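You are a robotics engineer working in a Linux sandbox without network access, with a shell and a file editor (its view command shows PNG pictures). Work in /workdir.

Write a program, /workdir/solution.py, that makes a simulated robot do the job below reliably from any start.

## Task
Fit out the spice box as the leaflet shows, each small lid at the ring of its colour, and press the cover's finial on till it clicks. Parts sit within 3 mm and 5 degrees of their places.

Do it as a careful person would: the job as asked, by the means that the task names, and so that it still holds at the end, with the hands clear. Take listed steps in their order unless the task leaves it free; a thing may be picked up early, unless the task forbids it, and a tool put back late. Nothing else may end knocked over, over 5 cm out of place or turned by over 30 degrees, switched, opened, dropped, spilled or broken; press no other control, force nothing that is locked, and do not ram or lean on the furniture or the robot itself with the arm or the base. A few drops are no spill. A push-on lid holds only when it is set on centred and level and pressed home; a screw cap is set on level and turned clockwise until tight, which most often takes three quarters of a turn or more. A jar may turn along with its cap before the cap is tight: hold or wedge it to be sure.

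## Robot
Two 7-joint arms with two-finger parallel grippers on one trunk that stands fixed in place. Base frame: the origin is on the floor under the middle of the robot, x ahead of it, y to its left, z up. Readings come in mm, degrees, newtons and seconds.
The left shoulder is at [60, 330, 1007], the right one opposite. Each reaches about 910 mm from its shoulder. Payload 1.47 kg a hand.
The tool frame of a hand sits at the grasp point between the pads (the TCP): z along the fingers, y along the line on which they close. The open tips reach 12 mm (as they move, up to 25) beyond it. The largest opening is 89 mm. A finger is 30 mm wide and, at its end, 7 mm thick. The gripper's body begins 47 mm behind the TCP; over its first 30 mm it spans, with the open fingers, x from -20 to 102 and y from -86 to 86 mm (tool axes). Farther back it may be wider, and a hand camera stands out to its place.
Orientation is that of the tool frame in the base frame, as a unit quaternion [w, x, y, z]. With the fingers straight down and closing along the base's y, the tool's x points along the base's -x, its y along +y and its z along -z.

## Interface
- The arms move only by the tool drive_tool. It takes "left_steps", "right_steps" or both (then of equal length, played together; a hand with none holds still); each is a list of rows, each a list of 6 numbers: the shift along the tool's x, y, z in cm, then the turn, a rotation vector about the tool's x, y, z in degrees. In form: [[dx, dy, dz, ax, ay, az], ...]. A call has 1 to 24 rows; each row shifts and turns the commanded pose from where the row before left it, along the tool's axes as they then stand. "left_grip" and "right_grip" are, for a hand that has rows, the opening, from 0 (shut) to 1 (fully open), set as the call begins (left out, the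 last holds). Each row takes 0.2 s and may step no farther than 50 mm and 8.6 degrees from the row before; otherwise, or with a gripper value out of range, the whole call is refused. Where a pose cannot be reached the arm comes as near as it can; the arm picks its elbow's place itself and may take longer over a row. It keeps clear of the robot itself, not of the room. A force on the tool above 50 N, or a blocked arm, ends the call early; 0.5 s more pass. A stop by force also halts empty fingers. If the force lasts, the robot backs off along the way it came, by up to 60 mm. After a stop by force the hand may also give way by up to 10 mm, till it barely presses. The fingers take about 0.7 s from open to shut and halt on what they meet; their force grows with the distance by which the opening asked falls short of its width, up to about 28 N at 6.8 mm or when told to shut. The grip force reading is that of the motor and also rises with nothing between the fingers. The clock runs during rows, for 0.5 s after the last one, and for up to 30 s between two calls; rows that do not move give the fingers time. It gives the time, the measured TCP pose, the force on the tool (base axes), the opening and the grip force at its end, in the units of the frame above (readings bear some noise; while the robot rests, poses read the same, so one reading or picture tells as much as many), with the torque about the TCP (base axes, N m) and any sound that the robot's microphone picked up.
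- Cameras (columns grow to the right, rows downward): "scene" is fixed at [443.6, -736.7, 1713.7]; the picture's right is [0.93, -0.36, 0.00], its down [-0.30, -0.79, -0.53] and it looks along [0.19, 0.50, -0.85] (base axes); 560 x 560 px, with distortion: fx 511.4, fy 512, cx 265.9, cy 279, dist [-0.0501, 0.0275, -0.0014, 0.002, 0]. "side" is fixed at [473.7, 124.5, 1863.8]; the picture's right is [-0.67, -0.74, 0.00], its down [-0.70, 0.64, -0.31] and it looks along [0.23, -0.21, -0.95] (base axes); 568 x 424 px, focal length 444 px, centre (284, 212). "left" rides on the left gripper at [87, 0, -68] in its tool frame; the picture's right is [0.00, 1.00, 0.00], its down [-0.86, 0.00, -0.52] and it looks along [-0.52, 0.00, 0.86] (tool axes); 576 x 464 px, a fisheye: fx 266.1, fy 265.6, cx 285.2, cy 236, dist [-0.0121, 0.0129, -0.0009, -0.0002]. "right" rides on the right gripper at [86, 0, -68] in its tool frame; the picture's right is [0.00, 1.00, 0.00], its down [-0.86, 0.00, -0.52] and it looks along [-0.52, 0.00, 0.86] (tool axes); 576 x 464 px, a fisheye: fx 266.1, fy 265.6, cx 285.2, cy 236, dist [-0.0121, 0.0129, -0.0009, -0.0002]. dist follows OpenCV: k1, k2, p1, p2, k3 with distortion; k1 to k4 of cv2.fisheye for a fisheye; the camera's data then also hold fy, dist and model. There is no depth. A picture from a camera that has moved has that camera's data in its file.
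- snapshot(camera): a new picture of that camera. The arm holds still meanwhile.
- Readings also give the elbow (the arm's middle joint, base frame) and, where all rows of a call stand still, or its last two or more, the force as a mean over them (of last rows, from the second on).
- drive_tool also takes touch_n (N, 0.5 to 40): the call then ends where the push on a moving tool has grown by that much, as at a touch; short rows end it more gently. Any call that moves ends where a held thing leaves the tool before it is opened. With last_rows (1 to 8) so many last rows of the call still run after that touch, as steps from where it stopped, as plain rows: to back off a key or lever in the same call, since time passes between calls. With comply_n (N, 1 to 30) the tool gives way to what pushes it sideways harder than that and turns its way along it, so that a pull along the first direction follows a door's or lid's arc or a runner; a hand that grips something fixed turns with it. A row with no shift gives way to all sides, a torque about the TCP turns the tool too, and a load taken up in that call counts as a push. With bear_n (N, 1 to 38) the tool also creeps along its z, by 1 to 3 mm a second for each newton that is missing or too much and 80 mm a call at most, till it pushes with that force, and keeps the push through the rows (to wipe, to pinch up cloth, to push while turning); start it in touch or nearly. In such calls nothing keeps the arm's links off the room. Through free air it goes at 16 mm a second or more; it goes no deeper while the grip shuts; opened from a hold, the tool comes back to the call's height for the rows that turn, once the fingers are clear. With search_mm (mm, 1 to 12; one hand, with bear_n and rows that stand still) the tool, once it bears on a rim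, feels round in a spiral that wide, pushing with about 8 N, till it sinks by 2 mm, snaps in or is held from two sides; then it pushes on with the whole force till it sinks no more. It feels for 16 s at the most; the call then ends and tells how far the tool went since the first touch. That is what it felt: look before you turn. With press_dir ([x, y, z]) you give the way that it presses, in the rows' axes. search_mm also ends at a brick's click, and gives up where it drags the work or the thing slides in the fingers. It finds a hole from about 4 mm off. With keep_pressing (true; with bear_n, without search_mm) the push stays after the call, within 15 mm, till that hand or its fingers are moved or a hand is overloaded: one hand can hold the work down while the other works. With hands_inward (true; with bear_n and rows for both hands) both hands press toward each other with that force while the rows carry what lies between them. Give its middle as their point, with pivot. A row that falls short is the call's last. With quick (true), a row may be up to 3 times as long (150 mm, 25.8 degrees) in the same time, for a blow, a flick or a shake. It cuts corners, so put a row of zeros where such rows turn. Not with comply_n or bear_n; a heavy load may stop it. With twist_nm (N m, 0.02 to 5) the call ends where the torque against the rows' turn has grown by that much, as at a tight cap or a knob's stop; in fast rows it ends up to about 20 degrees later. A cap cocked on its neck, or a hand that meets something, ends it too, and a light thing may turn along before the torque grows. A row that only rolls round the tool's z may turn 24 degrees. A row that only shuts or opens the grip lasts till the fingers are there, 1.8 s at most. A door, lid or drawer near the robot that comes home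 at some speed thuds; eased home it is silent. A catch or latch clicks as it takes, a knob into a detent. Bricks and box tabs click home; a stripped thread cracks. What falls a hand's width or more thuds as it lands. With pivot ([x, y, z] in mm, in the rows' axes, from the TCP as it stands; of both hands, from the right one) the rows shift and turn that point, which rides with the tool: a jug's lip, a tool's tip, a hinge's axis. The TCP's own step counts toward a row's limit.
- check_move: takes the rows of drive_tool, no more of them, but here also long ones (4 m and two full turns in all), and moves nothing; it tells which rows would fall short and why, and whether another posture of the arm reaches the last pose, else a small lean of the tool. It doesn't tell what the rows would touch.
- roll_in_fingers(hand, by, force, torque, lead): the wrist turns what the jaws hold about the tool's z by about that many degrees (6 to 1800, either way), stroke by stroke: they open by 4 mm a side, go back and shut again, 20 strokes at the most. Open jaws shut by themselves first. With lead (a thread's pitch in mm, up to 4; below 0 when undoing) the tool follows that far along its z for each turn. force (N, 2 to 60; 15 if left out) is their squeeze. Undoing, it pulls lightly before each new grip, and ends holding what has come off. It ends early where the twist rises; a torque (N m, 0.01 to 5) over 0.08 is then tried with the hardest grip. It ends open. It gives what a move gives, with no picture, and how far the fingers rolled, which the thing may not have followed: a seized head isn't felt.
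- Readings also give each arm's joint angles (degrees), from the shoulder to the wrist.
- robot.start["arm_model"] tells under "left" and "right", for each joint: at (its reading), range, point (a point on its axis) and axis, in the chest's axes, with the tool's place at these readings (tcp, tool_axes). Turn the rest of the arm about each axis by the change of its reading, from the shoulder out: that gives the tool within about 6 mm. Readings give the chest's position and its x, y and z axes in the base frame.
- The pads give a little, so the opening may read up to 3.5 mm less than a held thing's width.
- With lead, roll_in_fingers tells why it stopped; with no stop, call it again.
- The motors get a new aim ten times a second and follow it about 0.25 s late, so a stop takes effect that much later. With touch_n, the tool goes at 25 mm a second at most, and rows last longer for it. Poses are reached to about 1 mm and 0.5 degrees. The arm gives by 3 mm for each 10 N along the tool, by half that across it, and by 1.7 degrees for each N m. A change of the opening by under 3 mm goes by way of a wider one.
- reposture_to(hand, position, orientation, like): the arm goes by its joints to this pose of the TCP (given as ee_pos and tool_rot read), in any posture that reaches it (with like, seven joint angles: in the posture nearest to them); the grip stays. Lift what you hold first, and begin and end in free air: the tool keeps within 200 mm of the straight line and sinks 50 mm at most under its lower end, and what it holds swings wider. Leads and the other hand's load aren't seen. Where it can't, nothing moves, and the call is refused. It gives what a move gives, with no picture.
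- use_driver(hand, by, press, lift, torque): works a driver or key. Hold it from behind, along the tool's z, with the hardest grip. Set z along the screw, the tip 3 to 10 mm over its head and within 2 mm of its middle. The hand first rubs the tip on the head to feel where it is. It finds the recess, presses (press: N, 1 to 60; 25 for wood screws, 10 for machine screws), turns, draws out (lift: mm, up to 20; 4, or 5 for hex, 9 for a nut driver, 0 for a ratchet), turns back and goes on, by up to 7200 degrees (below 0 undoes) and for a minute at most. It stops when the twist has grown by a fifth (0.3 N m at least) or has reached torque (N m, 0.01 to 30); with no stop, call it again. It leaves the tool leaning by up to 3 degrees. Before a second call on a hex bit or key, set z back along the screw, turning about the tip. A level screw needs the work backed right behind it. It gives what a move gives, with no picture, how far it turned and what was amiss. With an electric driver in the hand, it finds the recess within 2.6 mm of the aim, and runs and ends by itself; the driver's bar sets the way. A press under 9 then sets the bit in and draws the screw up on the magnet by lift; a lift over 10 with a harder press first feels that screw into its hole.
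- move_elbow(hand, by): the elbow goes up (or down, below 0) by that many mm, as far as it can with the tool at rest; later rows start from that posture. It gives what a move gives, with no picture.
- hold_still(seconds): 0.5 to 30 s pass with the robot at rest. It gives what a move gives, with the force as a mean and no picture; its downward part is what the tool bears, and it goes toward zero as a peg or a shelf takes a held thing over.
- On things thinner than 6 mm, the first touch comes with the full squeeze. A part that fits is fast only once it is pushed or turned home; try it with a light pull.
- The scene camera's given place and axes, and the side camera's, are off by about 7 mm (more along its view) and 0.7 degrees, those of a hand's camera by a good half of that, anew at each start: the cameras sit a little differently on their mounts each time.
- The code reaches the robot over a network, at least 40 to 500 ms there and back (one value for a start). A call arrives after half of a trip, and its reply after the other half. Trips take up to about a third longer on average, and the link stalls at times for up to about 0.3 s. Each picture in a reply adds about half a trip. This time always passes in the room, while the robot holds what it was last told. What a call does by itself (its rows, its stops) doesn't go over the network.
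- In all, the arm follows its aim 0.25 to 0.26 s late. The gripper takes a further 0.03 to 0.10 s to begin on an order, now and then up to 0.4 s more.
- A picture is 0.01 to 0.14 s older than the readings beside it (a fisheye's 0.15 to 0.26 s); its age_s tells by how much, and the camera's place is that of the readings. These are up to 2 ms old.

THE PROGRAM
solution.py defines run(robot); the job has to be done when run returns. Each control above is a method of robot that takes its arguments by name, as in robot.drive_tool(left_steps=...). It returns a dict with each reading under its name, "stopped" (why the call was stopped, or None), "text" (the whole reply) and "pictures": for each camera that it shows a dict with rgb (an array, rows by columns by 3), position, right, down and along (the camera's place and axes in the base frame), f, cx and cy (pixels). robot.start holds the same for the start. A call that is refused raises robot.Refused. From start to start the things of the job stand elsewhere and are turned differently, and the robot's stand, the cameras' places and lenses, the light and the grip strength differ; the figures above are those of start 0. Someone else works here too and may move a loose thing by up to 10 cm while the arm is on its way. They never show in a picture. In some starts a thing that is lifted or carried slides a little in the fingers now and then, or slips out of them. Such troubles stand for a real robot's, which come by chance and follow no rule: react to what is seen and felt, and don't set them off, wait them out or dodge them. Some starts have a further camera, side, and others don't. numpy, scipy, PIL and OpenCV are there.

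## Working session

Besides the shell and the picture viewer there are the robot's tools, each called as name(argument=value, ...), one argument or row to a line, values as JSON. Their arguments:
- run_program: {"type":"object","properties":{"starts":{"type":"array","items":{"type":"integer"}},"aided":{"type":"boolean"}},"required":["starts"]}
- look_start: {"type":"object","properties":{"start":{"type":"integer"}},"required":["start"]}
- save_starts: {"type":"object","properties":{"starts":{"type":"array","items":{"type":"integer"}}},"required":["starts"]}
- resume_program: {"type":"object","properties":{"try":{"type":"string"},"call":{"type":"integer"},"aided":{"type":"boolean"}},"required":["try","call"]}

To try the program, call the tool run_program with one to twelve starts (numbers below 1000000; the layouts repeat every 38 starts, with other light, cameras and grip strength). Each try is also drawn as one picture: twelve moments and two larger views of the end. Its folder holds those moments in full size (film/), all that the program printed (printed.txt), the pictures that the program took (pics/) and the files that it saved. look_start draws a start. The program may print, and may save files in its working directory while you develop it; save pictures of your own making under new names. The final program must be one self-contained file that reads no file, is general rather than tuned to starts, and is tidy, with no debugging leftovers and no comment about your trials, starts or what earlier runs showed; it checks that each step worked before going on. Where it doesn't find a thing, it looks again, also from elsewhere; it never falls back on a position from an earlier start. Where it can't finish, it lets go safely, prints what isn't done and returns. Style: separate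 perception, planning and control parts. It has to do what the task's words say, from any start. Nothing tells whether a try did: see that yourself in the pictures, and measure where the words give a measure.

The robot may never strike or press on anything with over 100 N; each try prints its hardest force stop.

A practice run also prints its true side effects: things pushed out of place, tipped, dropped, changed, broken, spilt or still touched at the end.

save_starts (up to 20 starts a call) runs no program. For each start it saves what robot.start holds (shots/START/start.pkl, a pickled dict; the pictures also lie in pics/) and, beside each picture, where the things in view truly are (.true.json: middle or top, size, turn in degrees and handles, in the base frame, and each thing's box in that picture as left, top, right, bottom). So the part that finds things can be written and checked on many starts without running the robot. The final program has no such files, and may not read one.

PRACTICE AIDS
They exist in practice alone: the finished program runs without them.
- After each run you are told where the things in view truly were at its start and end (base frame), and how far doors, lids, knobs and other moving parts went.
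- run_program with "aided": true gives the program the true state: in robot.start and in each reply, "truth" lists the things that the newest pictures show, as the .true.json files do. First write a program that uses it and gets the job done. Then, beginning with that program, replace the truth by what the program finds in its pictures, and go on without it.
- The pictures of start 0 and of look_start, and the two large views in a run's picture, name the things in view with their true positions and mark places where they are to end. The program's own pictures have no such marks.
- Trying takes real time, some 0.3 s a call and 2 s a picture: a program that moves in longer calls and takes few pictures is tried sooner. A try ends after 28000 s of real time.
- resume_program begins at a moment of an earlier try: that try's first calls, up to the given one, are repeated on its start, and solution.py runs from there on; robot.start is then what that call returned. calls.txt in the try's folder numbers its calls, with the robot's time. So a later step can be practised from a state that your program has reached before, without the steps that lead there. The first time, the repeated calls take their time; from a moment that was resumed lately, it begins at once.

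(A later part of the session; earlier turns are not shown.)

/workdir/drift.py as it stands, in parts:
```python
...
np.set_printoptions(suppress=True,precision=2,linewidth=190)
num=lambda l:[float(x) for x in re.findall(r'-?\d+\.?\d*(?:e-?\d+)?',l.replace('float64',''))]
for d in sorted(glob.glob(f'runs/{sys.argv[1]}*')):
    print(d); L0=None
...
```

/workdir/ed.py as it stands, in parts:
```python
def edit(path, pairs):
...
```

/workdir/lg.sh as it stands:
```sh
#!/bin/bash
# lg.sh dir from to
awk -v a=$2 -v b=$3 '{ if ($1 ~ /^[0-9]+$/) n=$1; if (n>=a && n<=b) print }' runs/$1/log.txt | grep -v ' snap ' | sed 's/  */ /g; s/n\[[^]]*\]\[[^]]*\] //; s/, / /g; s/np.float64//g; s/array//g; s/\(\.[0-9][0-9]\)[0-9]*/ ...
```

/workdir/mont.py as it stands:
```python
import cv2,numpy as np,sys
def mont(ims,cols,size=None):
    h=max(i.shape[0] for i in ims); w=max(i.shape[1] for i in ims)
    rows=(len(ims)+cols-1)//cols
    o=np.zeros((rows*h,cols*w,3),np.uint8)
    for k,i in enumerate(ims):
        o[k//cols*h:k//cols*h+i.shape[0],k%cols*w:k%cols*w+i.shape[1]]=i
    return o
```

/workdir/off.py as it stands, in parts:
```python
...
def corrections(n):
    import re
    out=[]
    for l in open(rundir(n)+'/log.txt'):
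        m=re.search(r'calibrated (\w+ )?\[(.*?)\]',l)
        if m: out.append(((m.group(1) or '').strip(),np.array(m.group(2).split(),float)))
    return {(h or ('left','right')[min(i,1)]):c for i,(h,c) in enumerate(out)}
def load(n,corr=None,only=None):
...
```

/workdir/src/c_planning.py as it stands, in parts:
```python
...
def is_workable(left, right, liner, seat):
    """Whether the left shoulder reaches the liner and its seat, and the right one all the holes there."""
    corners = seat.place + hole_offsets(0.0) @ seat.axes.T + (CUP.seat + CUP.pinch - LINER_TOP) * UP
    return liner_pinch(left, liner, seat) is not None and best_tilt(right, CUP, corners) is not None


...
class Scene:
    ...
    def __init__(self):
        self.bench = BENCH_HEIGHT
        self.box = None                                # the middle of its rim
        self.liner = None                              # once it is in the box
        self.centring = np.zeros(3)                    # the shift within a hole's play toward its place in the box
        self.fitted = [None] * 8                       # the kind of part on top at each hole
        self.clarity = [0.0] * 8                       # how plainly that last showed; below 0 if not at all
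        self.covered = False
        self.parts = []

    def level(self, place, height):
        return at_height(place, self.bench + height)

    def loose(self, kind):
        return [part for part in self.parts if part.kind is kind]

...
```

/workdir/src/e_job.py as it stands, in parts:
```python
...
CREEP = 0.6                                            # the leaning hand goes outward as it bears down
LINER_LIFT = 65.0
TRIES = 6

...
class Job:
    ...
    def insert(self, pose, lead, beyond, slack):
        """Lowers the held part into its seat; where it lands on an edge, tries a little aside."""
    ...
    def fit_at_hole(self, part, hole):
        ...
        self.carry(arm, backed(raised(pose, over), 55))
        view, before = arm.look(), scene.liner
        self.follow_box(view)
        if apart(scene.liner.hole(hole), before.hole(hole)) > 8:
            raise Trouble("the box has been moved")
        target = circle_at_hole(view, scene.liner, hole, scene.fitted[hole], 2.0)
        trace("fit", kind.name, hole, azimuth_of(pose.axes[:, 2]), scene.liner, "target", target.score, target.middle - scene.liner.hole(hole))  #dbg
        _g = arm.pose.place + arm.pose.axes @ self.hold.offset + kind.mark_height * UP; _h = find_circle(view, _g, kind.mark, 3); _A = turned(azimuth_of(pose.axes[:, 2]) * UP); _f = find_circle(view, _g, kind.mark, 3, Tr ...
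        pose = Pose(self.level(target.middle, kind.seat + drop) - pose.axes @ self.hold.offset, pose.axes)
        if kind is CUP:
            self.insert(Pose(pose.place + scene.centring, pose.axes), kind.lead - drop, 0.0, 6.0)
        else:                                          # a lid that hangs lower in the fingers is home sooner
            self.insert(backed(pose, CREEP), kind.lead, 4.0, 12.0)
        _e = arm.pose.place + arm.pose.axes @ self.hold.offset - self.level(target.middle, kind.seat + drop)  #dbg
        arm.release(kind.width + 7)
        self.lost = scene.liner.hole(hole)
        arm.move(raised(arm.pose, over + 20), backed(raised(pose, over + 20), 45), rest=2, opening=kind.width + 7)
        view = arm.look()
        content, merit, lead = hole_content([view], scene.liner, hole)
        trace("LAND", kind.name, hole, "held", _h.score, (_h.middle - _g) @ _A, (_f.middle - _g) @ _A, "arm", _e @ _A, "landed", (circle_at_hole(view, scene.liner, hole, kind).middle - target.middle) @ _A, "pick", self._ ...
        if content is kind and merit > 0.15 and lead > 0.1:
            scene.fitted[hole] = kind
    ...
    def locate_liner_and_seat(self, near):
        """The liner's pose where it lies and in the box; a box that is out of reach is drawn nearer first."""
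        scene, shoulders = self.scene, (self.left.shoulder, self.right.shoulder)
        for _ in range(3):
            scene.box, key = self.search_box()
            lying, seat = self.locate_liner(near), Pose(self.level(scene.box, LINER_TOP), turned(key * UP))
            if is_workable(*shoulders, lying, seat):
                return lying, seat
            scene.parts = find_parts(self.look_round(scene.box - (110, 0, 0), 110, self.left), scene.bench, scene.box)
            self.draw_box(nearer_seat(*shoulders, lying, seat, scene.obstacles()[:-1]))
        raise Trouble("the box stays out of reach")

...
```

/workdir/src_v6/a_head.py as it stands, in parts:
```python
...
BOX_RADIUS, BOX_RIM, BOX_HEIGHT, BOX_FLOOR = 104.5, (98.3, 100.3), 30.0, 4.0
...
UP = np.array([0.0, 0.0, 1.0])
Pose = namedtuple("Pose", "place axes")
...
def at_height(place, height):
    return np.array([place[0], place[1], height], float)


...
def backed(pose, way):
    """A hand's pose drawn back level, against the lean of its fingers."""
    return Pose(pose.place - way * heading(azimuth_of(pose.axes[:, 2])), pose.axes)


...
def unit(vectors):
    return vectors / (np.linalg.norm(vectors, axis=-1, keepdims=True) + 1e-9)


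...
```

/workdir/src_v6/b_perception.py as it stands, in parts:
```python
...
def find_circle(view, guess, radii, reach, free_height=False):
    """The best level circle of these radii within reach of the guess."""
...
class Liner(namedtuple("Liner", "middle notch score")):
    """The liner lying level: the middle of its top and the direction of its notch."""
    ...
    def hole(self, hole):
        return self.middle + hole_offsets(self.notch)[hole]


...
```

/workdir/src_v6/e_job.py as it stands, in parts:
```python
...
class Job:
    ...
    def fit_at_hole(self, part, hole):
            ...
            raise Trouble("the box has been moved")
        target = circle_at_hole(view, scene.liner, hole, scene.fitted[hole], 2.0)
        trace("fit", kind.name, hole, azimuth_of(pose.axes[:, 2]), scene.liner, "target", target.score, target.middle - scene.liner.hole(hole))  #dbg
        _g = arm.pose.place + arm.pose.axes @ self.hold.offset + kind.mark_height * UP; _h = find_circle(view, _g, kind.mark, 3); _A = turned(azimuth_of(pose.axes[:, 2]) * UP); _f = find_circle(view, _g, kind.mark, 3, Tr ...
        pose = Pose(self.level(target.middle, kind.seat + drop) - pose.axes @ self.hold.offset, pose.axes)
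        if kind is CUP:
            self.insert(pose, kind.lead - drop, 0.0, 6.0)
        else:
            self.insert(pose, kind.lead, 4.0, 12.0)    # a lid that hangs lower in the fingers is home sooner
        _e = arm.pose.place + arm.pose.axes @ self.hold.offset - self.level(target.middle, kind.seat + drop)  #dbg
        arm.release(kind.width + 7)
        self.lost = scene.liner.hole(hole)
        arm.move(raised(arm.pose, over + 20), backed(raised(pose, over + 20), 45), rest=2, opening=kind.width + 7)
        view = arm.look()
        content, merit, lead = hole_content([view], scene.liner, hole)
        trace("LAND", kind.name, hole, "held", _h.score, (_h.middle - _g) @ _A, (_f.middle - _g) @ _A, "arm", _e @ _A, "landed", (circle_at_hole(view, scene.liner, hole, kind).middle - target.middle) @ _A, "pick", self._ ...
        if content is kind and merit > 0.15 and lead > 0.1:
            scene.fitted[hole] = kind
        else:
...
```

```bash
cd /workdir && cat > t36.py <<'E'
from off import *
import off,re; off.trace=lambda *a:None
import multiprocessing as mp
num=lambda l:[float(x) for x in re.findall(r'-?\d+\.?\d*(?:e-?\d+)?',l.replace('float64',''))]
def one(d):
    cv2.setNumThreads(1)
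    lines=open(d+'/log.txt').readlines(); F={}
    for a,b in zip(lines,lines[1:]):
        if '# fit ' in b: F[int(a.split()[0])]=(b.split()[2],num(b))
    key=[num(l) for l in lines if '# box' in l][-1]
    V=load(os.path.basename(d),only=set(F)); out=[f'{d} box {key}']
    for k,(kind,n) in F.items():
        v=V[k]; L=np.array(n[2:5]); t=time.time()
        rim=find_circle(v,L+10*UP,BOX_RIM,3)
        out.append(f'{kind} {int(n[0])} rim {rim.middle[:2]} {rim.score:.2f} liner-rim {(L-rim.middle)[:2]} turn {n[5]-key[-1]:.2f} {time.time()-t:.2f}')
    return '\n'.join(out)
with mp.Pool(4) as p: print(*p.map(one,sorted(glob.glob(f'runs/{sys.argv[1]}*'))),sep='\n')
E
python3 t36.py 043
```

```text
runs/043_start216 box [769.79, -149.45, 770.13, 0.6645928621292114, 0.13]
cup 0 rim [ 769.82 -149.91] 0.77 liner-rim [-0.66 -0.78] turn -0.15 0.12
cup 6 rim [ 771.55 -151.49] 0.83 liner-rim [-1.84  0.81] turn -0.02 0.11
cup 1 rim [ 769.63 -150.05] 0.64 liner-rim [ 0.28 -0.35] turn -0.20 0.11
cup 5 rim [ 769.93 -152.24] 0.65 liner-rim [-0.01  1.84] turn 0.15 0.11
cup 7 rim [ 769.83 -150.08] 0.71 liner-rim [ 0.07 -0.32] turn 0.05 0.11
cup 2 rim [ 769.4 -150.2] 0.52 liner-rim [ 0.5  -0.23] turn -0.05 0.11
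cup 4 rim [ 769.7 -150.1] 0.61 liner-rim [ 0.42 -0.1 ] turn -0.32 0.11
cup 3 rim [ 769.72 -150.15] 0.54 liner-rim [0.42 0.05] turn -0.29 0.10
lid 0 rim [ 770.01 -149.88] 0.71 liner-rim [-0.02  0.17] turn -0.09 0.11
lid 6 rim [ 770.14 -150.09] 0.73 liner-rim [0.52 0.33] turn 0.07 0.11
lid 1 rim [ 770.   -150.01] 0.62 liner-rim [0.74 0.06] turn 0.03 0.07
lid 5 rim [ 769.91 -150.13] 0.67 liner-rim [0.95 0.29] turn -0.14 0.09
lid 7 rim [ 769.51 -150.03] 0.70 liner-rim [1.36 0.63] turn -0.17 0.07
lid 2 rim [ 769.54 -150.21] 0.53 liner-rim [1.49 0.45] turn -0.23 0.04
lid 4 rim [ 769.72 -150.11] 0.64 liner-rim [1.17 0.39] turn 0.01 0.04
lid 3 rim [ 769.88 -150.22] 0.53 liner-rim [1.08 0.4 ] turn 0.04 0.04
runs/043_start219 box [769.6, -149.95, 769.81, 0.7887140512466431, 0.1]
cup 0 rim [ 769.58 -150.43] 0.84 liner-rim [-0.28  0.11] turn -0.26 0.09
cup 6 rim [ 769.7  -150.93] 0.84 liner-rim [-0.42 -0.07] turn -0.15 0.09
cup 1 rim [ 769.59 -150.11] 0.77 liner-rim [ 0.03 -0.74] turn -0.33 0.07
cup 5 rim [ 769.53 -150.43] 0.71 liner-rim [ 0.01 -0.56] turn -0.25 0.08
cup 7 rim [ 769.25 -150.54] 0.79 liner-rim [ 0.29 -1.19] turn -0.07 0.08
cup 2 rim [ 769.33 -150.37] 0.68 liner-rim [ 0.05 -1.26] turn -0.07 0.07
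cup 4 rim [ 769.37 -150.8 ] 0.69 liner-rim [ 0.44 -1.  ] turn -0.07 0.08
cup 3 rim [ 769.31 -150.34] 0.74 liner-rim [ 0.03 -1.4 ] turn 0.02 0.08
lid 0 rim [ 769.83 -150.37] 0.83 liner-rim [-0.31 -1.27] turn 0.08 0.08
lid 6 rim [ 769.75 -150.49] 0.84 liner-rim [-0.32 -1.31] turn -0.00 0.08
lid 1 rim [ 769.66 -150.31] 0.77 liner-rim [ 0.01 -1.5 ] turn 0.33 0.07
lid 5 rim [ 769.76 -150.63] 0.76 liner-rim [ 0.27 -1.29] turn 0.15 0.09
lid 7 rim [ 769.48 -150.56] 0.80 liner-rim [ 0.7  -1.32] turn 0.11 0.09
lid 2 rim [ 769.5 -150.5] 0.70 liner-rim [ 0.61 -1.43] turn 0.18 0.08
lid 4 rim [ 769.69 -150.62] 0.74 liner-rim [ 0.58 -1.37] turn 0.12 0.08
lid 3 rim [ 769.6  -150.39] 0.70 liner-rim [ 0.51 -1.39] turn 0.15 0.05
runs/043_start221 box [743.57, -147.91, 769.91, 0.843082845211029, -1.43]
cup 0 rim [ 744.01 -148.51] 0.83 liner-rim [-0.78  0.35] turn -0.21 0.12
cup 1 rim [ 743.61 -148.05] 0.72 liner-rim [0.04 0.27] turn -0.51 0.11
cup 7 rim [ 743.46 -148.37] 0.77 liner-rim [0.46 0.57] turn -0.37 0.11
cup 5 rim [ 743.88 -148.26] 0.66 liner-rim [0.18 0.57] turn -0.32 0.11
cup 2 rim [ 743.65 -148.37] 0.58 liner-rim [0.8  0.35] turn -0.25 0.11
cup 4 rim [ 743.46 -148.22] 0.66 liner-rim [0.92 0.07] turn -0.03 0.11
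cup 3 rim [ 743.38 -148.27] 0.70 liner-rim [ 0.85 -0.47] turn 0.13 0.11
cup 6 rim [ 743.8  -148.53] 0.80 liner-rim [ 0.47 -1.01] turn 0.67 0.11
lid 0 rim [ 743.97 -148.4 ] 0.80 liner-rim [ 0.35 -0.66] turn 0.46 0.10
lid 6 rim [ 743.81 -148.43] 0.79 liner-rim [ 0.29 -0.96] turn 0.57 0.10
lid 1 rim [ 743.66 -148.25] 0.70 liner-rim [ 0.46 -1.2 ] turn 0.64 0.08
lid 5 rim [ 743.81 -148.2 ] 0.72 liner-rim [ 0.38 -1.18] turn 0.79 0.09
lid 7 rim [ 743.69 -148.34] 0.75 liner-rim [ 0.64 -1.23] turn 0.74 0.05
lid 2 rim [ 743.85 -148.24] 0.60 liner-rim [ 0.56 -1.31] turn 0.70 0.04
lid 4 rim [ 740.91 -150.47] 0.68 liner-rim [3.32 1.13] turn 0.70 0.04
lid 3 rim [ 743.83 -148.34] 0.59 liner-rim [ 0.9  -1.22] turn 0.82 0.04
runs/043_start225 box [811.2, -145.92, 769.55, 0.7788550853729248, -3.4]
cup 0 rim [ 811.44 -146.06] 0.85 liner-rim [-0.8  -0.45] turn 0.66 0.09
cup 6 rim [ 811.54 -146.22] 0.87 liner-rim [-0.45 -0.31] turn 0.78 0.08
cup 1 rim [ 811.51 -145.99] 0.79 liner-rim [-0.53 -0.25] turn 0.82 0.08
cup 7 rim [ 811.18 -146.21] 0.85 liner-rim [-0.2   0.14] turn 0.76 0.08
cup 5 rim [ 811.3  -146.19] 0.70 liner-rim [-0.27  0.32] turn 0.82 0.08
cup 2 rim [ 811.55 -146.26] 0.63 liner-rim [-0.1   0.05] turn 0.82 0.07
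cup 4 rim [ 810.99 -146.21] 0.75 liner-rim [0.12 0.13] turn 0.81 0.08
cup 3 rim [ 811.27 -145.89] 0.67 liner-rim [ 0.01 -0.12] turn 0.83 0.08
lid 0 rim [ 811.71 -145.94] 0.86 liner-rim [-0.38 -0.2 ] turn 0.76 0.08
lid 6 rim [ 811.74 -146.44] 0.83 liner-rim [-0.34  0.28] turn 0.86 0.07
lid 1 rim [ 811.74 -145.98] 0.80 liner-rim [-0.24 -0.25] turn 0.81 0.07
lid 7 rim [ 811.32 -146.16] 0.80 liner-rim [ 0.13 -0.07] turn 0.74 0.09
lid 5 rim [ 811.23 -146.39] 0.77 liner-rim [ 0.08 -0.14] turn 0.84 0.09
lid 2 rim [ 811.25 -145.94] 0.68 liner-rim [ 0.23 -0.38] turn 0.88 0.08
lid 4 rim [ 811.2  -146.24] 0.73 liner-rim [ 0.39 -0.26] turn 0.96 0.08
lid 3 rim [ 811.54 -145.76] 0.65 liner-rim [ 0.33 -0.49] turn 0.87 0.08
```

```bash
cd /workdir && ./lg.sh 043_start219 530 575 | cut -c1-190; echo; grep -n "gap" runs/043_start2*/log.txt | awk -F'[ ]+' '{print $1,$3,$4,$5}' | tail -100 | awk '{printf "%s %s | ", substr($1,15,3),$3}'
```

```text
532 819.0 r 5 {'grip': 1.0} [634.1 -184.2 858.2] F [-0.5 -0.2 -0.5] o 88.8 0.1 [ 11 21 4 134 4 -19 -4] 
 # hole 0 4 [0.16 0.51 0.76]
 # hole 1 4 [0.3 0.56 0.84]
 # hole 2 4 [0.41 0.58 0.8 ]
 # hole 3 4 [0.42 0.56 0.88]
 # hole 4 4 [0.37 0.59 0.88]
 # hole 5 4 [0.29 0.43 0.84]
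 # hole 6 4 [0.28 0.55 0.83]
 # hole 7 4 [0.42 0.38 0.84]
 # rises [0 1 2 3 4 5 6 7] [ 0.15 0.09 0.49 0.04 0.31 -0.25 0.59 0.15]
535 824.6 r 5 {'grip': 1.0} [728.6 -162.6 862.1] F [-0.2 0.0 -0.1] o 88.8 0.0 [ 17 32 -2 106 6 6 -4] 
538 828.9 r 9 {'grip': 0.56} [784.3 -455.5 864.5] F [-0.3 -0.1 -0.8] o 50.2 0.1 [ -4 40 -5 95 14 8 -10] 
 # pick cover Circle(middle=([ 837.54 -463.71 801.49]) score=0.73) [ 8.54 -0.71 62.5 ] 38 -9.8
541 833.5 r 7 {'touch_n': 6} [833.6 -462.6 845.4] F [0.0 -0.3 -0.6] o 50.2 0.0 [-4 51 -6 79 13 12 -9] 
542 835.3 r 6 {'touch_n': 4} [834.3 -463.2 820.6] F [-0.4 0.7 -0.1] o 50.2 0.0 [ -5 54 -6 78 13 11 -10] 
543 836.5 r 1 {'grip': 0.0} [834.2 -463.2 820.6] F [0.0 -0.1 0.5] o 23.6 28.0 [ -5 54 -6 78 13 11 -10] 
544 840.9 r 19 [768.4 -152.5 893.5] F [0.6 1.0 -2.8] o 23.6 28.0 [17 36 -3 97 6 10 -5] 
545 842.5 r 5 [766.9 -151.1 858.5] F [-0.3 0.8 -2.2] o 23.6 27.9 [17 39 -2 97 7 6 -5] 
546 843.5 r 2 [766.3 -152.6 858.4] F [0.7 0.2 -3.9] o 23.6 27.5 [16 39 -2 98 7 5 -6] 
547 845.0 r 5 {'touch_n': 5} [766.8 -152.1 845.7] F [0.0 -0.1 -2.5] o 23.6 27.8 [16 40 -2 98 7 3 -6] row 5 (right hand): the force on the tool changed by as much as was asked; 
 # gap 3.1 [0.23 0.11 3.1 ]
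548 846.2 r 3 [767.4 -151.8 858.2] F [1.0 0.0 -3.1] o 23.6 27.7 [16 39 -1 97 7 6 -6] 
549 847.2 r 2 [766.2 -152.2 858.4] F [-1.4 0.3 -3.4] o 23.6 27.8 [17 39 -3 98 6 5 -5] 
550 848.9 r 5 {'touch_n': 5} [767.3 -151.8 845.9] F [-0.5 -0.2 -1.6] o 23.6 28.4 [17 41 -2 97 6 4 -5] row 5 (right hand): the force on the tool changed by as much as was asked; 
 # gap 3.3 [0.73 0.41 3.3 ]
551 850.0 r 3 [767.6 -151.7 859.1] F [-0.6 -0.4 -2.5] o 23.6 27.8 [16 39 -2 97 6 5 -5] 
552 851.0 r 2 [767.3 -152.9 858.4] F [0.1 -1.5 -2.5] o 23.6 28.1 [17 39 -3 97 6 6 -5] 
553 852.0 r 2 [767.9 -152.1 858.6] F [0.0 -0.7 -3.9] o 23.6 28.0 [16 39 -1 97 6 5 -6] 
554 853.7 r 6 {'touch_n': 5} [767.4 -150.9 846.0] F [-1.2 0.0 -3.5] o 23.6 27.6 [16 41 -2 97 6 4 -5] row 5 (right hand): the force on the tool changed by as much as was asked; 
 # gap 3.4 [0.83 1.31 3.4 ]
555 854.9 r 3 [765.8 -153.5 858.4] F [-0.1 0.1 -3.6] o 23.6 27.8 [16 39 -2 98 6 6 -5] 
556 855.9 r 2 [765.3 -153.0 858.7] F [0.3 0.8 -2.9] o 23.6 27.8 [16 39 -2 98 6 5 -5] 
557 856.9 r 2 [765.5 -153.0 858.8] F [0.7 -0.2 -2.4] o 23.6 27.9 [16 39 -2 98 6 5 -5] 
558 858.0 r 2 [766.1 -152.2 858.7] F [0.4 0.2 -2.6] o 23.6 27.7 [16 39 -2 98 6 5 -5] 
559 859.7 r 6 {'touch_n': 5} [765.7 -152.0 845.8] F [0.4 -0.6 -3.1] o 23.6 27.8 [16 40 -2 98 6 4 -5] row 6 (right hand): the force on the tool changed by as much as was asked; 
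 # gap 3.2 [-0.87 0.21 3.2 ]
560 860.9 r 3 [766.2 -151.1 858.9] F [0.5 -0.1 -2.1] o 23.6 28.0 [17 39 -2 98 6 5 -5] 
561 862.6 r 6 {'touch_n': 5} [767.0 -150.5 845.9] F [-0.6 -0.1 -2.1] o 23.6 28.2 [16 41 -2 97 6 4 -5] row 6 (right hand): the force on the tool changed by as much as was asked; 
 # gap 3.3 [0.43 1.71 3.3 ]
562 863.8 r 3 [766.8 -153.9 858.4] F [0.1 0.8 -3.1] o 23.6 28.5 [16 39 -2 98 6 5 -5] 
563 864.8 r 2 [766.7 -153.8 858.2] F [0.4 -0.5 -3.0] o 23.6 28.3 [16 39 -2 98 6 5 -5] 
564 866.4 r 5 {'touch_n': 5} [767.2 -151.8 845.5] F [-1.0 -0.4 -1.8] o 23.6 27.9 [16 41 -2 98 6 4 -5] row 5 (right hand): the force on the tool changed by as much as was asked; 
 # gap 2.9 [0.63 0.41 2.9 ]
 # TROUBLE seat_cover the cover does not go home 866.4
565 867.2 l 1 [429.2 521.5 1020.2] F [0.6 0.4 0.0] o 88.9 0.1 [-38 -35 9 153 22 29 -25] 
566 872.2 r 22 [833.6 -463.3 834.5] F [0.5 0.0 -3.1] o 23.6 28.1 [-6 52 -5 79 10 12 -7] 
567 873.9 r 5 {'touch_n': 3} [835.9 -463.1 823.7] F [-0.9 0.5 -1.6] o 23.6 27.8 [-6 54 -5 78 10 11 -7] row 5 (right hand): the force on the tool changed by as much as was asked; 
568 875.1 r 1 {'grip': 0.56} [835.9 -463.3 823.7] F [0.1 -0.3 -0.3] o 50.0 0.1 [-6 54 -5 78 10 11 -7] 
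569 876.2 r 3 [836.3 -463.8 899.8] F [-0.1 0.0 0.5] o 50.0 0.0 [-5 46 -6 78 10 18 -6] 
570 880.6 r 19 {'grip': 1.0} [537.5 226.3 897.0] F [-0.5 0.2 0.3] o 89.0 0.0 [46 36 4 93 -6 16 4] 
573 884.1 r 6 {'grip': 1.0} [534.4 80.1 896.4] F [0.2 0.0 0.0] o 89.0 0.0 [ 38 19 2 121 -4 5 3] 

216 gap | 216 0.89 | 216 -0.1 | 216 -0.19 | 216 9.79 | 216 -0.31 | 216 9.2 | 216 -0.7 | 216 -1.2 | 216 -0.19 | 216 -0.01 | 216 0.08 | 216 0.18 | 216 -0.43 | 216 -0.2 | 216 -0.41 | 216 -0.1 | 216 0.09 | 216 0.0 | 216 0.09 | 216 -0.51 | 216 gap | 219 gap | 219 -0.5 | 219 8.0 | 219 -0.3 | 219 -0.3 | 219 0.2 | 219 -0.3 | 219 0.41 | 219 0.2 | 219 0.8 | 219 -0.2 | 219 -0.32 | 219 -0.19 | 219 0.11 | 219 -0.38 | 219 -0.31 | 219 -0.28 | 219 -0.1 | 219 3.1 | 219 3.3 | 219 3.4 | 219 3.2 | 219 3.3 | 219 2.9 | 219 0.1 | 219 -0.5 | 219 gap | 221 gap | 221 0.59 | 221 1.1 | 221 -1.79 | 221 1.01 | 221 -0.01 | 221 9.21 | 221 -0.59 | 221 -0.9 | 221 1.32 | 221 2.2 | 221 -0.2 | 221 -0.01 | 221 -0.31 | 221 0.09 | 221 0.09 | 221 1.49 | 221 -0.11 | 221 0.08 | 221 4.69 | 221 gap | 225 gap | 225 -0.09 | 225 9.1 | 225 9.0 | 225 10.3 | 225 -0.1 | 225 0.6 | 225 -0.1 | 225 10.11 | 225 0.91 | 225 1.18 | 225 -0.31 | 225 0.0 | 225 -0.12 | 225 -0.11 | 225 -0.08 | 225 -0.18 | 225 -0.01 | 225 -0.31 | 225 -0.1 | 225 -0.29 | 225 -0.1 | 225 4.8 | 225 gap | 
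```

```bash
cd /workdir && for r in 040 042 043; do grep -h "# gap" runs/${r}_start*/log.txt | awk '$3>6{n++} END{print n, NR}'; done; grep -h "# gap" -B1 runs/04[23]_start*/log.txt | grep -A1 -B1 "# gap \(8\|9\|10\|11\)" | cut -c1-120 | grep -v '^--' | head -50
```

```text
 0
5 76
8 86
150 255.4 r 5 {'touch_n': 5} [831.6, -181.2, 811.8] n[0. 0. 0.][0. 0. 0.] F [0.9, 0.3, -0.5] o 45.4 27.6 [-18  66  42  6
   # gap 9.5 [1.64 0.97 9.5 ]
200 334.4 r 5 {'touch_n': 5} [768.7, -151.1, 810.2] n[0. 0. 0.][0. 0. 0.] F [0.0, -0.4, -0.8] o 45.5 27.9 [  3  46   9  
   # gap 9.89 [0.73 0.4  9.89]
163 256.5 r 5 {'touch_n': 5} [803.2, -183.0, 808.8] n[0. 0. 0.][0. 0. 0.] F [0.0, -0.3, 0.0] o 45.8 27.3 [-22  61  41  8
   # gap 8.9 [0.24 0.7  8.9 ]
191 303.8 r 5 {'touch_n': 5} [785.2, -216.6, 809.3] n[0. 0. 0.][0. 0. 0.] F [0.2, -0.4, 0.1] o 45.3 28.1 [ 7 46  1 95 -8
   # gap 9.79 [1.4  0.18 9.79]
211 335.3 r 5 {'touch_n': 5} [769.4, -150.4, 809.5] n[0. 0. 0.][0. 0. 0.] F [0.7, -0.1, -0.2] o 45.1 27.6 [12 45  2 96 -
   # gap 9.2 [0.84 0.07 9.2 ]
151 239.2 r 5 {'touch_n': 5} [828.8, -182.3, 807.2] n[0. 0. 0.][0. 0. 0.] F [0.5, -0.3, -0.2] o 46.0 27.9 [-20  67  43  
   # gap 8.0 [-0.2  -0.44  8.  ]
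228 342.9 r 5 {'touch_n': 5} [696.7, -201.0, 809.9] n[0. 0. 0.][0. 0. 0.] F [-0.1, -0.3, -0.9] o 45.7 27.2 [ 11  34  -4 
   # gap 9.21 [0.66 0.5  9.21]
152 260.6 r 5 {'touch_n': 5} [869.7, -178.9, 810.2] n[0. 0. 0.][0. 0. 0.] F [0.0, -0.2, -0.4] o 45.7 26.7 [ 9 64  2 61 -
   # gap 9.1 [0.08 0.08 9.1 ]
156 265.4 r 5 {'touch_n': 5} [870.0, -178.8, 810.1] n[0. 0. 0.][0. 0. 0.] F [-0.9, -0.6, -0.6] o 45.7 26.6 [ 9 64  2 60 
   # gap 9.0 [0.38 0.18 9.  ]
161 271.2 r 5 {'touch_n': 5} [870.8, -178.9, 811.4] n[0. 0. 0.][0. 0. 0.] F [0.1, 0.0, -0.5] o 45.7 27.1 [ 9 64  2 60 -5
   # gap 10.3 [ 1.18  0.08 10.3 ]
216 363.1 r 5 {'touch_n': 5} [822.0, -212.1, 811.9] n[0. 0. 0.][0. 0. 0.] F [-0.5, -0.5, -0.8] o 46.0 26.8 [ 8 52  1 83 
   # gap 10.11 [ 0.6   1.04 10.11]
```

```bash
cd /workdir && cp src_v6/*.py src/ && python3 - <<'E'
from ed import edit
edit('src/c_planning.py',[("""        self.liner = None                              # once it is in the box
""","""        self.seat = None                               # the liner as it would lie in the box without play
        self.liner = None                              # once it is in the box
"""),
("""    def loose(self, kind):
""","""    def aim_at(self, hole, seen):
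        \"\"\"The place seen, drawn a little toward the hole's place in the box, so that the parts' play doesn't add up.\"\"\"
        way = at_height(self.seat.hole(hole) - seen, 0)
        length = np.linalg.norm(way)
        return seen + unit(way) * min(length, 0.6) if length < 5 else seen

    def loose(self, kind):
""")])
edit('src/e_job.py',[("""            if is_workable(*shoulders, lying, seat):
""","""            if is_workable(*shoulders, lying, seat):
                scene.seat = Liner(seat.place, key, 1.0)
"""),
("""        pose = Pose(self.level(target.middle, kind.seat + drop) - pose.axes @ self.hold.offset, pose.axes)
""","""        seat = self.level(scene.aim_at(hole, target.middle), kind.seat + drop)
        pose = Pose(seat - pose.axes @ self.hold.offset, pose.axes)
"""),
("""        else:
            self.insert(pose, kind.lead, 4.0, 12.0)    # a lid that hangs lower in the fingers is home sooner
""","""        else:                                          # a lid that hangs lower in the fingers is home sooner
            self.insert(backed(pose, CREEP), kind.lead, 4.0, 12.0)
"""),
("""LINER_LIFT = 65.0
""","""CREEP = 0.6                                            # how far the leaning hand goes outward as it bears down
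LINER_LIFT = 65.0
""")])
E
grep -n "class Liner" -A10 src/b_perception.py; python3 build.py
```

```text
185:class Liner(namedtuple("Liner", "middle notch score")):
186-    """The liner lying level: the middle of its top and the direction of its notch."""
187-
188-    @property
189-    def pose(self):
190-        return Pose(self.middle, turned(self.notch * UP))
191-
192-    def hole(self, hole):
193-        return self.middle + hole_offsets(self.notch)[hole]
194-
195-
2049 lines
```

run_program(
  starts=[216,219,221,225,222,214],
  aided=true,
)

```text
start 216: the program ran to its end; ended at 1035 s after 643 calls; force stops 0; side effects: none; picture: runs/044_start216/film.png
truly, at the start (base frame, mm): spice box middle [770.0, -150.0, 755.0], turned -90.0 degrees; wooden liner middle [834.0, 106.0, 748.0], turned -63.0 degrees; spice cup middle [628.0, 318.0, 758.0], turned -99.0 degrees; white cup lid middle [654.0, -363.0, 753.0], turned -84.0 degrees; spice cup middle [574.0, 178.0, 758.0], turned -69.0 degrees; red cup lid middle [590.0, -468.0, 753.0], turned -94.0 degrees; spice cup middle [570.0, 74.0, 758.0], turned -84.0 degrees; orange cup lid middle [657.0, -583.0, 753.0], turned -81.0 degrees; spice cup middle [574.0, -5.0, 758.0], turned -87.0 degrees; yellow cup lid middle [580.0, -314.0, 753.0], turned -118.0 degrees; spice cup middle [722.0, 292.0, 758.0], turned -90.0 degrees; green cup lid middle [670.0, -498.0, 753.0], turned -97.0 degrees; spice cup middle [650.0, 145.0, 758.0], turned -87.0 degrees; blue cup lid middle [570.0, -564.0, 753.0], turned -87.0 degrees; spice cup middle [665.0, 78.0, 758.0], turned -88.0 degrees; purple cup lid middle [589.0, -399.0, 753.0], turned -90.0 degrees
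truly, at the end (base frame, mm): spice box middle [770.0, -150.0, 755.0], turned -90.0 degrees; wooden liner middle [769.0, -150.0, 752.0], turned -90.0 degrees; spice cup middle [702.0, -149.0, 762.0], turned -141.0 degrees; white cup lid middle [770.0, -149.0, 787.0], turned -66.0 degrees; spice cup middle [728.0, -97.0, 762.0], turned -95.0 degrees; red cup lid middle [831.0, -120.0, 787.0], turned -64.0 degrees; spice cup middle [785.0, -216.0, 762.0], turned -115.0 degrees; orange cup lid middle [785.0, -83.0, 787.0], turned -40.0 degrees; spice cup middle [831.0, -179.0, 762.0], turned -79.0 degrees; yellow cup lid middle [727.0, -97.0, 787.0], turned -101.0 degrees; spice cup middle [727.0, -203.0, 762.0], turned -127.0 degrees; green cup lid middle [703.0, -149.0, 787.0], turned -66.0 degrees; spice cup middle [770.0, -150.0, 762.0], turned -111.0 degrees; blue cup lid middle [727.0, -202.0, 787.0], turned -51.0 degrees; spice cup middle [785.0, -84.0, 762.0], turned -114.0 degrees; purple cup lid middle [785.0, -215.0, 787.0], turned -74.0 degrees
Trying again: the cup is not where it was.
real 1539 cpu 69 clock 1035.0 calls 643

start 219: the program ran to its end; ended at 1118 s after 721 calls; force stops 0; side effects: none; picture: runs/044_start219/film.png
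truly, at the start (base frame, mm): spice box middle [770.0, -150.0, 755.0], turned -90.0 degrees; wooden liner middle [851.0, 164.0, 748.0], turned -58.0 degrees; spice cup middle [562.0, 287.0, 758.0], turned -86.0 degrees; white cup lid middle [649.0, -393.0, 753.0], turned -88.0 degrees; spice cup middle [578.0, 164.0, 758.0], turned -97.0 degrees; red cup lid middle [590.0, -483.0, 753.0], turned -97.0 degrees; spice cup middle [578.0, 78.0, 758.0], turned -85.0 degrees; orange cup lid middle [669.0, -583.0, 753.0], turned -116.0 degrees; spice cup middle [564.0, -34.0, 758.0], turned -80.0 degrees; yellow cup lid middle [598.0, -222.0, 753.0], turned -111.0 degrees; spice cup middle [669.0, 261.0, 758.0], turned -71.0 degrees; green cup lid middle [669.0, -495.0, 753.0], turned -111.0 degrees; spice cup middle [655.0, 161.0, 758.0], turned -68.0 degrees; blue cup lid middle [574.0, -592.0, 753.0], turned -69.0 degrees; spice cup middle [671.0, 83.0, 758.0], turned -73.0 degrees; purple cup lid middle [567.0, -407.0, 753.0], turned -86.0 degrees
truly, at the end (base frame, mm): spice box middle [770.0, -150.0, 755.0], turned -90.0 degrees; wooden liner middle [771.0, -150.0, 752.0], turned -90.0 degrees; spice cup middle [703.0, -151.0, 762.0], turned -134.0 degrees; white cup lid middle [770.0, -150.0, 787.0], turned -68.0 degrees; spice cup middle [729.0, -98.0, 762.0], turned -123.0 degrees; red cup lid middle [832.0, -121.0, 787.0], turned -65.0 degrees; spice cup middle [786.0, -217.0, 762.0], turned -115.0 degrees; orange cup lid middle [786.0, -84.0, 787.0], turned -74.0 degrees; spice cup middle [832.0, -179.0, 762.0], turned -70.0 degrees; yellow cup lid middle [729.0, -97.0, 787.0], turned -103.0 degrees; spice cup middle [729.0, -204.0, 762.0], turned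 -109.0 degrees; green cup lid middle [703.0, -151.0, 787.0], turned -81.0 degrees; spice cup middle [771.0, -150.0, 762.0], turned -91.0 degrees; blue cup lid middle [730.0, -204.0, 787.0], turned -32.0 degrees; spice cup middle [786.0, -84.0, 762.0], turned -97.0 degrees; purple cup lid middle [786.0, -217.0, 787.0], turned -69.0 degrees
Trying again: a part has slipped out of the fingers.
Trying again: a part has slipped out of the fingers.
Trying again: a part has slipped out of the fingers.
real 1628 cpu 90 clock 1117.5 calls 721

start 221: the program ran to its end; ended at 964 s after 646 calls; force stops 0; side effects: none; picture: runs/044_start221/film.png
truly, at the start (base frame, mm): spice box middle [744.0, -148.0, 755.0], turned -92.0 degrees; wooden liner middle [863.0, 131.0, 748.0], turned -69.0 degrees; spice cup middle [664.0, 327.0, 758.0], turned -112.0 degrees; white cup lid middle [670.0, -366.0, 753.0], turned -91.0 degrees; spice cup middle [601.0, 232.0, 758.0], turned -90.0 degrees; red cup lid middle [573.0, -485.0, 753.0], turned -89.0 degrees; spice cup middle [595.0, 114.0, 758.0], turned -102.0 degrees; orange cup lid middle [680.0, -566.0, 753.0], turned -97.0 degrees; spice cup middle [565.0, 2.0, 758.0], turned -94.0 degrees; yellow cup lid middle [575.0, -306.0, 753.0], turned -93.0 degrees; spice cup middle [681.0, 226.0, 758.0], turned -85.0 degrees; green cup lid middle [690.0, -497.0, 753.0], turned -79.0 degrees; spice cup middle [667.0, 147.0, 758.0], turned -90.0 degrees; blue cup lid middle [594.0, -600.0, 753.0], turned -66.0 degrees; spice cup middle [685.0, 67.0, 758.0], turned -82.0 degrees; purple cup lid middle [606.0, -420.0, 753.0], turned -90.0 degrees
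truly, at the end (base frame, mm): spice box middle [744.0, -148.0, 755.0], turned -92.0 degrees; wooden liner middle [744.0, -148.0, 752.0], turned -91.0 degrees; spice cup middle [676.0, -146.0, 762.0], turned -166.0 degrees; white cup lid middle [744.0, -148.0, 787.0], turned -72.0 degrees; spice cup middle [700.0, -200.0, 762.0], turned -124.0 degrees; red cup lid middle [806.0, -120.0, 787.0], turned -59.0 degrees; spice cup middle [743.0, -148.0, 762.0], turned -127.0 degrees; orange cup lid middle [761.0, -82.0, 787.0], turned -57.0 degrees; spice cup middle [761.0, -82.0, 762.0], turned -116.0 degrees; yellow cup lid middle [704.0, -93.0, 787.0], turned -76.0 degrees; spice cup middle [704.0, -94.0, 762.0], turned -104.0 degrees; green cup lid middle [676.0, -146.0, 787.0], turned -47.0 degrees; spice cup middle [757.0, -215.0, 762.0], turned -116.0 degrees; blue cup lid middle [701.0, -200.0, 787.0], turned -27.0 degrees; spice cup middle [805.0, -179.0, 762.0], turned -75.0 degrees; purple cup lid middle [757.0, -215.0, 787.0], turned -71.0 degrees
Trying again: the right arm can't get to [ 800. -121.  827.].
real 1535 cpu 69 clock 963.5 calls 646

start 225: the program ran to its end; ended at 965 s after 569 calls; force stops 0; side effects: none; picture: runs/044_start225/film.png
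truly, at the start (base frame, mm): spice box middle [811.0, -146.0, 755.0], turned -94.0 degrees; wooden liner middle [859.0, 96.0, 748.0], turned -82.0 degrees; spice cup middle [708.0, 327.0, 758.0], turned -96.0 degrees; white cup lid middle [766.0, -324.0, 753.0], turned -84.0 degrees; spice cup middle [576.0, 186.0, 758.0], turned -51.0 degrees; red cup lid middle [597.0, -476.0, 753.0], turned -83.0 degrees; spice cup middle [597.0, 99.0, 758.0], turned -96.0 degrees; orange cup lid middle [650.0, -557.0, 753.0], turned -90.0 degrees; spice cup middle [593.0, -29.0, 758.0], turned -101.0 degrees; yellow cup lid middle [581.0, -232.0, 753.0], turned -85.0 degrees; spice cup middle [730.0, 251.0, 758.0], turned -87.0 degrees; green cup lid middle [679.0, -396.0, 753.0], turned -117.0 degrees; spice cup middle [708.0, 151.0, 758.0], turned -101.0 degrees; blue cup lid middle [577.0, -579.0, 753.0], turned -99.0 degrees; spice cup middle [679.0, 72.0, 758.0], turned -77.0 degrees; purple cup lid middle [585.0, -401.0, 753.0], turned -111.0 degrees
truly, at the end (base frame, mm): spice box middle [811.0, -146.0, 755.0], turned -94.0 degrees; wooden liner middle [811.0, -145.0, 752.0], turned -93.0 degrees; spice cup middle [744.0, -142.0, 762.0], turned -131.0 degrees; white cup lid middle [811.0, -146.0, 787.0], turned -71.0 degrees; spice cup middle [767.0, -197.0, 762.0], turned -86.0 degrees; red cup lid middle [875.0, -119.0, 787.0], turned -54.0 degrees; spice cup middle [823.0, -213.0, 762.0], turned -125.0 degrees; orange cup lid middle [831.0, -80.0, 787.0], turned -51.0 degrees; spice cup middle [871.0, -178.0, 762.0], turned -119.0 degrees; yellow cup lid middle [772.0, -90.0, 787.0], turned -77.0 degrees; spice cup middle [772.0, -90.0, 762.0], turned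 -109.0 degrees; green cup lid middle [744.0, -141.0, 787.0], turned -95.0 degrees; spice cup middle [811.0, -145.0, 762.0], turned -124.0 degrees; blue cup lid middle [767.0, -196.0, 787.0], turned -63.0 degrees; spice cup middle [830.0, -80.0, 762.0], turned -101.0 degrees; purple cup lid middle [823.0, -213.0, 787.0], turned -94.0 degrees
real 1528 cpu 57 clock 964.8 calls 569

start 222: the program ran to its end; ended at 1334 s after 787 calls; force stops 0; side effects: none; picture: runs/044_start222/film.png
truly, at the start (base frame, mm): spice box middle [814.0, -145.0, 755.0], turned -85.0 degrees; wooden liner middle [837.0, 112.0, 748.0], turned -66.0 degrees; spice cup middle [634.0, 306.0, 758.0], turned -74.0 degrees; white cup lid middle [662.0, -363.0, 753.0], turned -93.0 degrees; spice cup middle [595.0, 179.0, 758.0], turned -103.0 degrees; red cup lid middle [573.0, -461.0, 753.0], turned -82.0 degrees; spice cup middle [583.0, 75.0, 758.0], turned -81.0 degrees; orange cup lid middle [657.0, -526.0, 753.0], turned -79.0 degrees; spice cup middle [574.0, -33.0, 758.0], turned -95.0 degrees; yellow cup lid middle [580.0, -201.0, 753.0], turned -97.0 degrees; spice cup middle [704.0, 290.0, 758.0], turned -94.0 degrees; green cup lid middle [655.0, -453.0, 753.0], turned -92.0 degrees; spice cup middle [664.0, 146.0, 758.0], turned -92.0 degrees; blue cup lid middle [591.0, -605.0, 753.0], turned -78.0 degrees; spice cup middle [653.0, 76.0, 758.0], turned -99.0 degrees; purple cup lid middle [559.0, -292.0, 753.0], turned -89.0 degrees
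truly, at the end (base frame, mm): spice box middle [815.0, -145.0, 755.0], turned -85.0 degrees; wooden liner middle [814.0, -145.0, 752.0], turned -85.0 degrees; spice cup middle [747.0, -150.0, 762.0], turned -119.0 degrees; white cup lid middle [815.0, -145.0, 787.0], turned -76.0 degrees; spice cup middle [768.0, -96.0, 762.0], turned -129.0 degrees; red cup lid middle [874.0, -110.0, 787.0], turned -53.0 degrees; spice cup middle [836.0, -210.0, 762.0], turned -111.0 degrees; orange cup lid middle [824.0, -77.0, 787.0], turned -42.0 degrees; spice cup middle [878.0, -169.0, 762.0], turned -113.0 degrees; yellow cup lid middle [768.0, -95.0, 787.0], turned -92.0 degrees; spice cup middle [777.0, -201.0, 762.0], turned -136.0 degrees; green cup lid middle [748.0, -150.0, 787.0], turned -66.0 degrees; spice cup middle [815.0, -145.0, 762.0], turned -116.0 degrees; blue cup lid middle [777.0, -201.0, 787.0], turned -41.0 degrees; spice cup middle [824.0, -77.0, 762.0], turned -124.0 degrees; purple cup lid middle [836.0, -210.0, 787.0], turned -86.0 degrees
Trying again: a part has slipped out of the fingers.
Trying again: the cup is not where it was.
Trying again: a part has slipped out of the fingers.
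Trying again: the cover does not go home.
real 1887 cpu 102 clock 1334.0 calls 787

start 214: the program ran to its end; ended at 1102 s after 663 calls; force stops 0; side effects: none; picture: runs/044_start214/film.png
truly, at the start (base frame, mm): spice box middle [813.0, -148.0, 755.0], turned -92.0 degrees; wooden liner middle [805.0, 124.0, 748.0], turned -65.0 degrees; spice cup middle [654.0, 323.0, 758.0], turned -62.0 degrees; white cup lid middle [654.0, -386.0, 753.0], turned -93.0 degrees; spice cup middle [566.0, 172.0, 758.0], turned -84.0 degrees; red cup lid middle [569.0, -464.0, 753.0], turned -76.0 degrees; spice cup middle [595.0, 89.0, 758.0], turned -86.0 degrees; orange cup lid middle [655.0, -576.0, 753.0], turned -88.0 degrees; spice cup middle [560.0, -89.0, 758.0], turned -92.0 degrees; yellow cup lid middle [574.0, -266.0, 753.0], turned -76.0 degrees; spice cup middle [642.0, 238.0, 758.0], turned -87.0 degrees; green cup lid middle [651.0, -467.0, 753.0], turned -98.0 degrees; spice cup middle [635.0, 160.0, 758.0], turned -81.0 degrees; blue cup lid middle [580.0, -559.0, 753.0], turned -75.0 degrees; spice cup middle [662.0, 78.0, 758.0], turned -90.0 degrees; purple cup lid middle [578.0, -365.0, 753.0], turned -104.0 degrees
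truly, at the end (base frame, mm): spice box middle [813.0, -147.0, 755.0], turned -92.0 degrees; wooden liner middle [813.0, -147.0, 752.0], turned -92.0 degrees; spice cup middle [746.0, -145.0, 762.0], turned -106.0 degrees; white cup lid middle [814.0, -147.0, 787.0], turned -74.0 degrees; spice cup middle [772.0, -93.0, 762.0], turned -109.0 degrees; red cup lid middle [875.0, -119.0, 787.0], turned -47.0 degrees; spice cup middle [813.0, -147.0, 762.0], turned -111.0 degrees; orange cup lid middle [830.0, -81.0, 787.0], turned -47.0 degrees; spice cup middle [873.0, -179.0, 762.0], turned -102.0 degrees; yellow cup lid middle [772.0, -92.0, 787.0], turned -64.0 degrees; spice cup middle [769.0, -199.0, 762.0], turned -119.0 degrees; green cup lid middle [746.0, -145.0, 787.0], turned -69.0 degrees; spice cup middle [826.0, -214.0, 762.0], turned -115.0 degrees; blue cup lid middle [770.0, -199.0, 787.0], turned -44.0 degrees; spice cup middle [830.0, -82.0, 762.0], turned -115.0 degrees; purple cup lid middle [827.0, -213.0, 787.0], turned -92.0 degrees
Trying again: a part has slipped out of the fingers.
real 1660 cpu 71 clock 1102.3 calls 663
```

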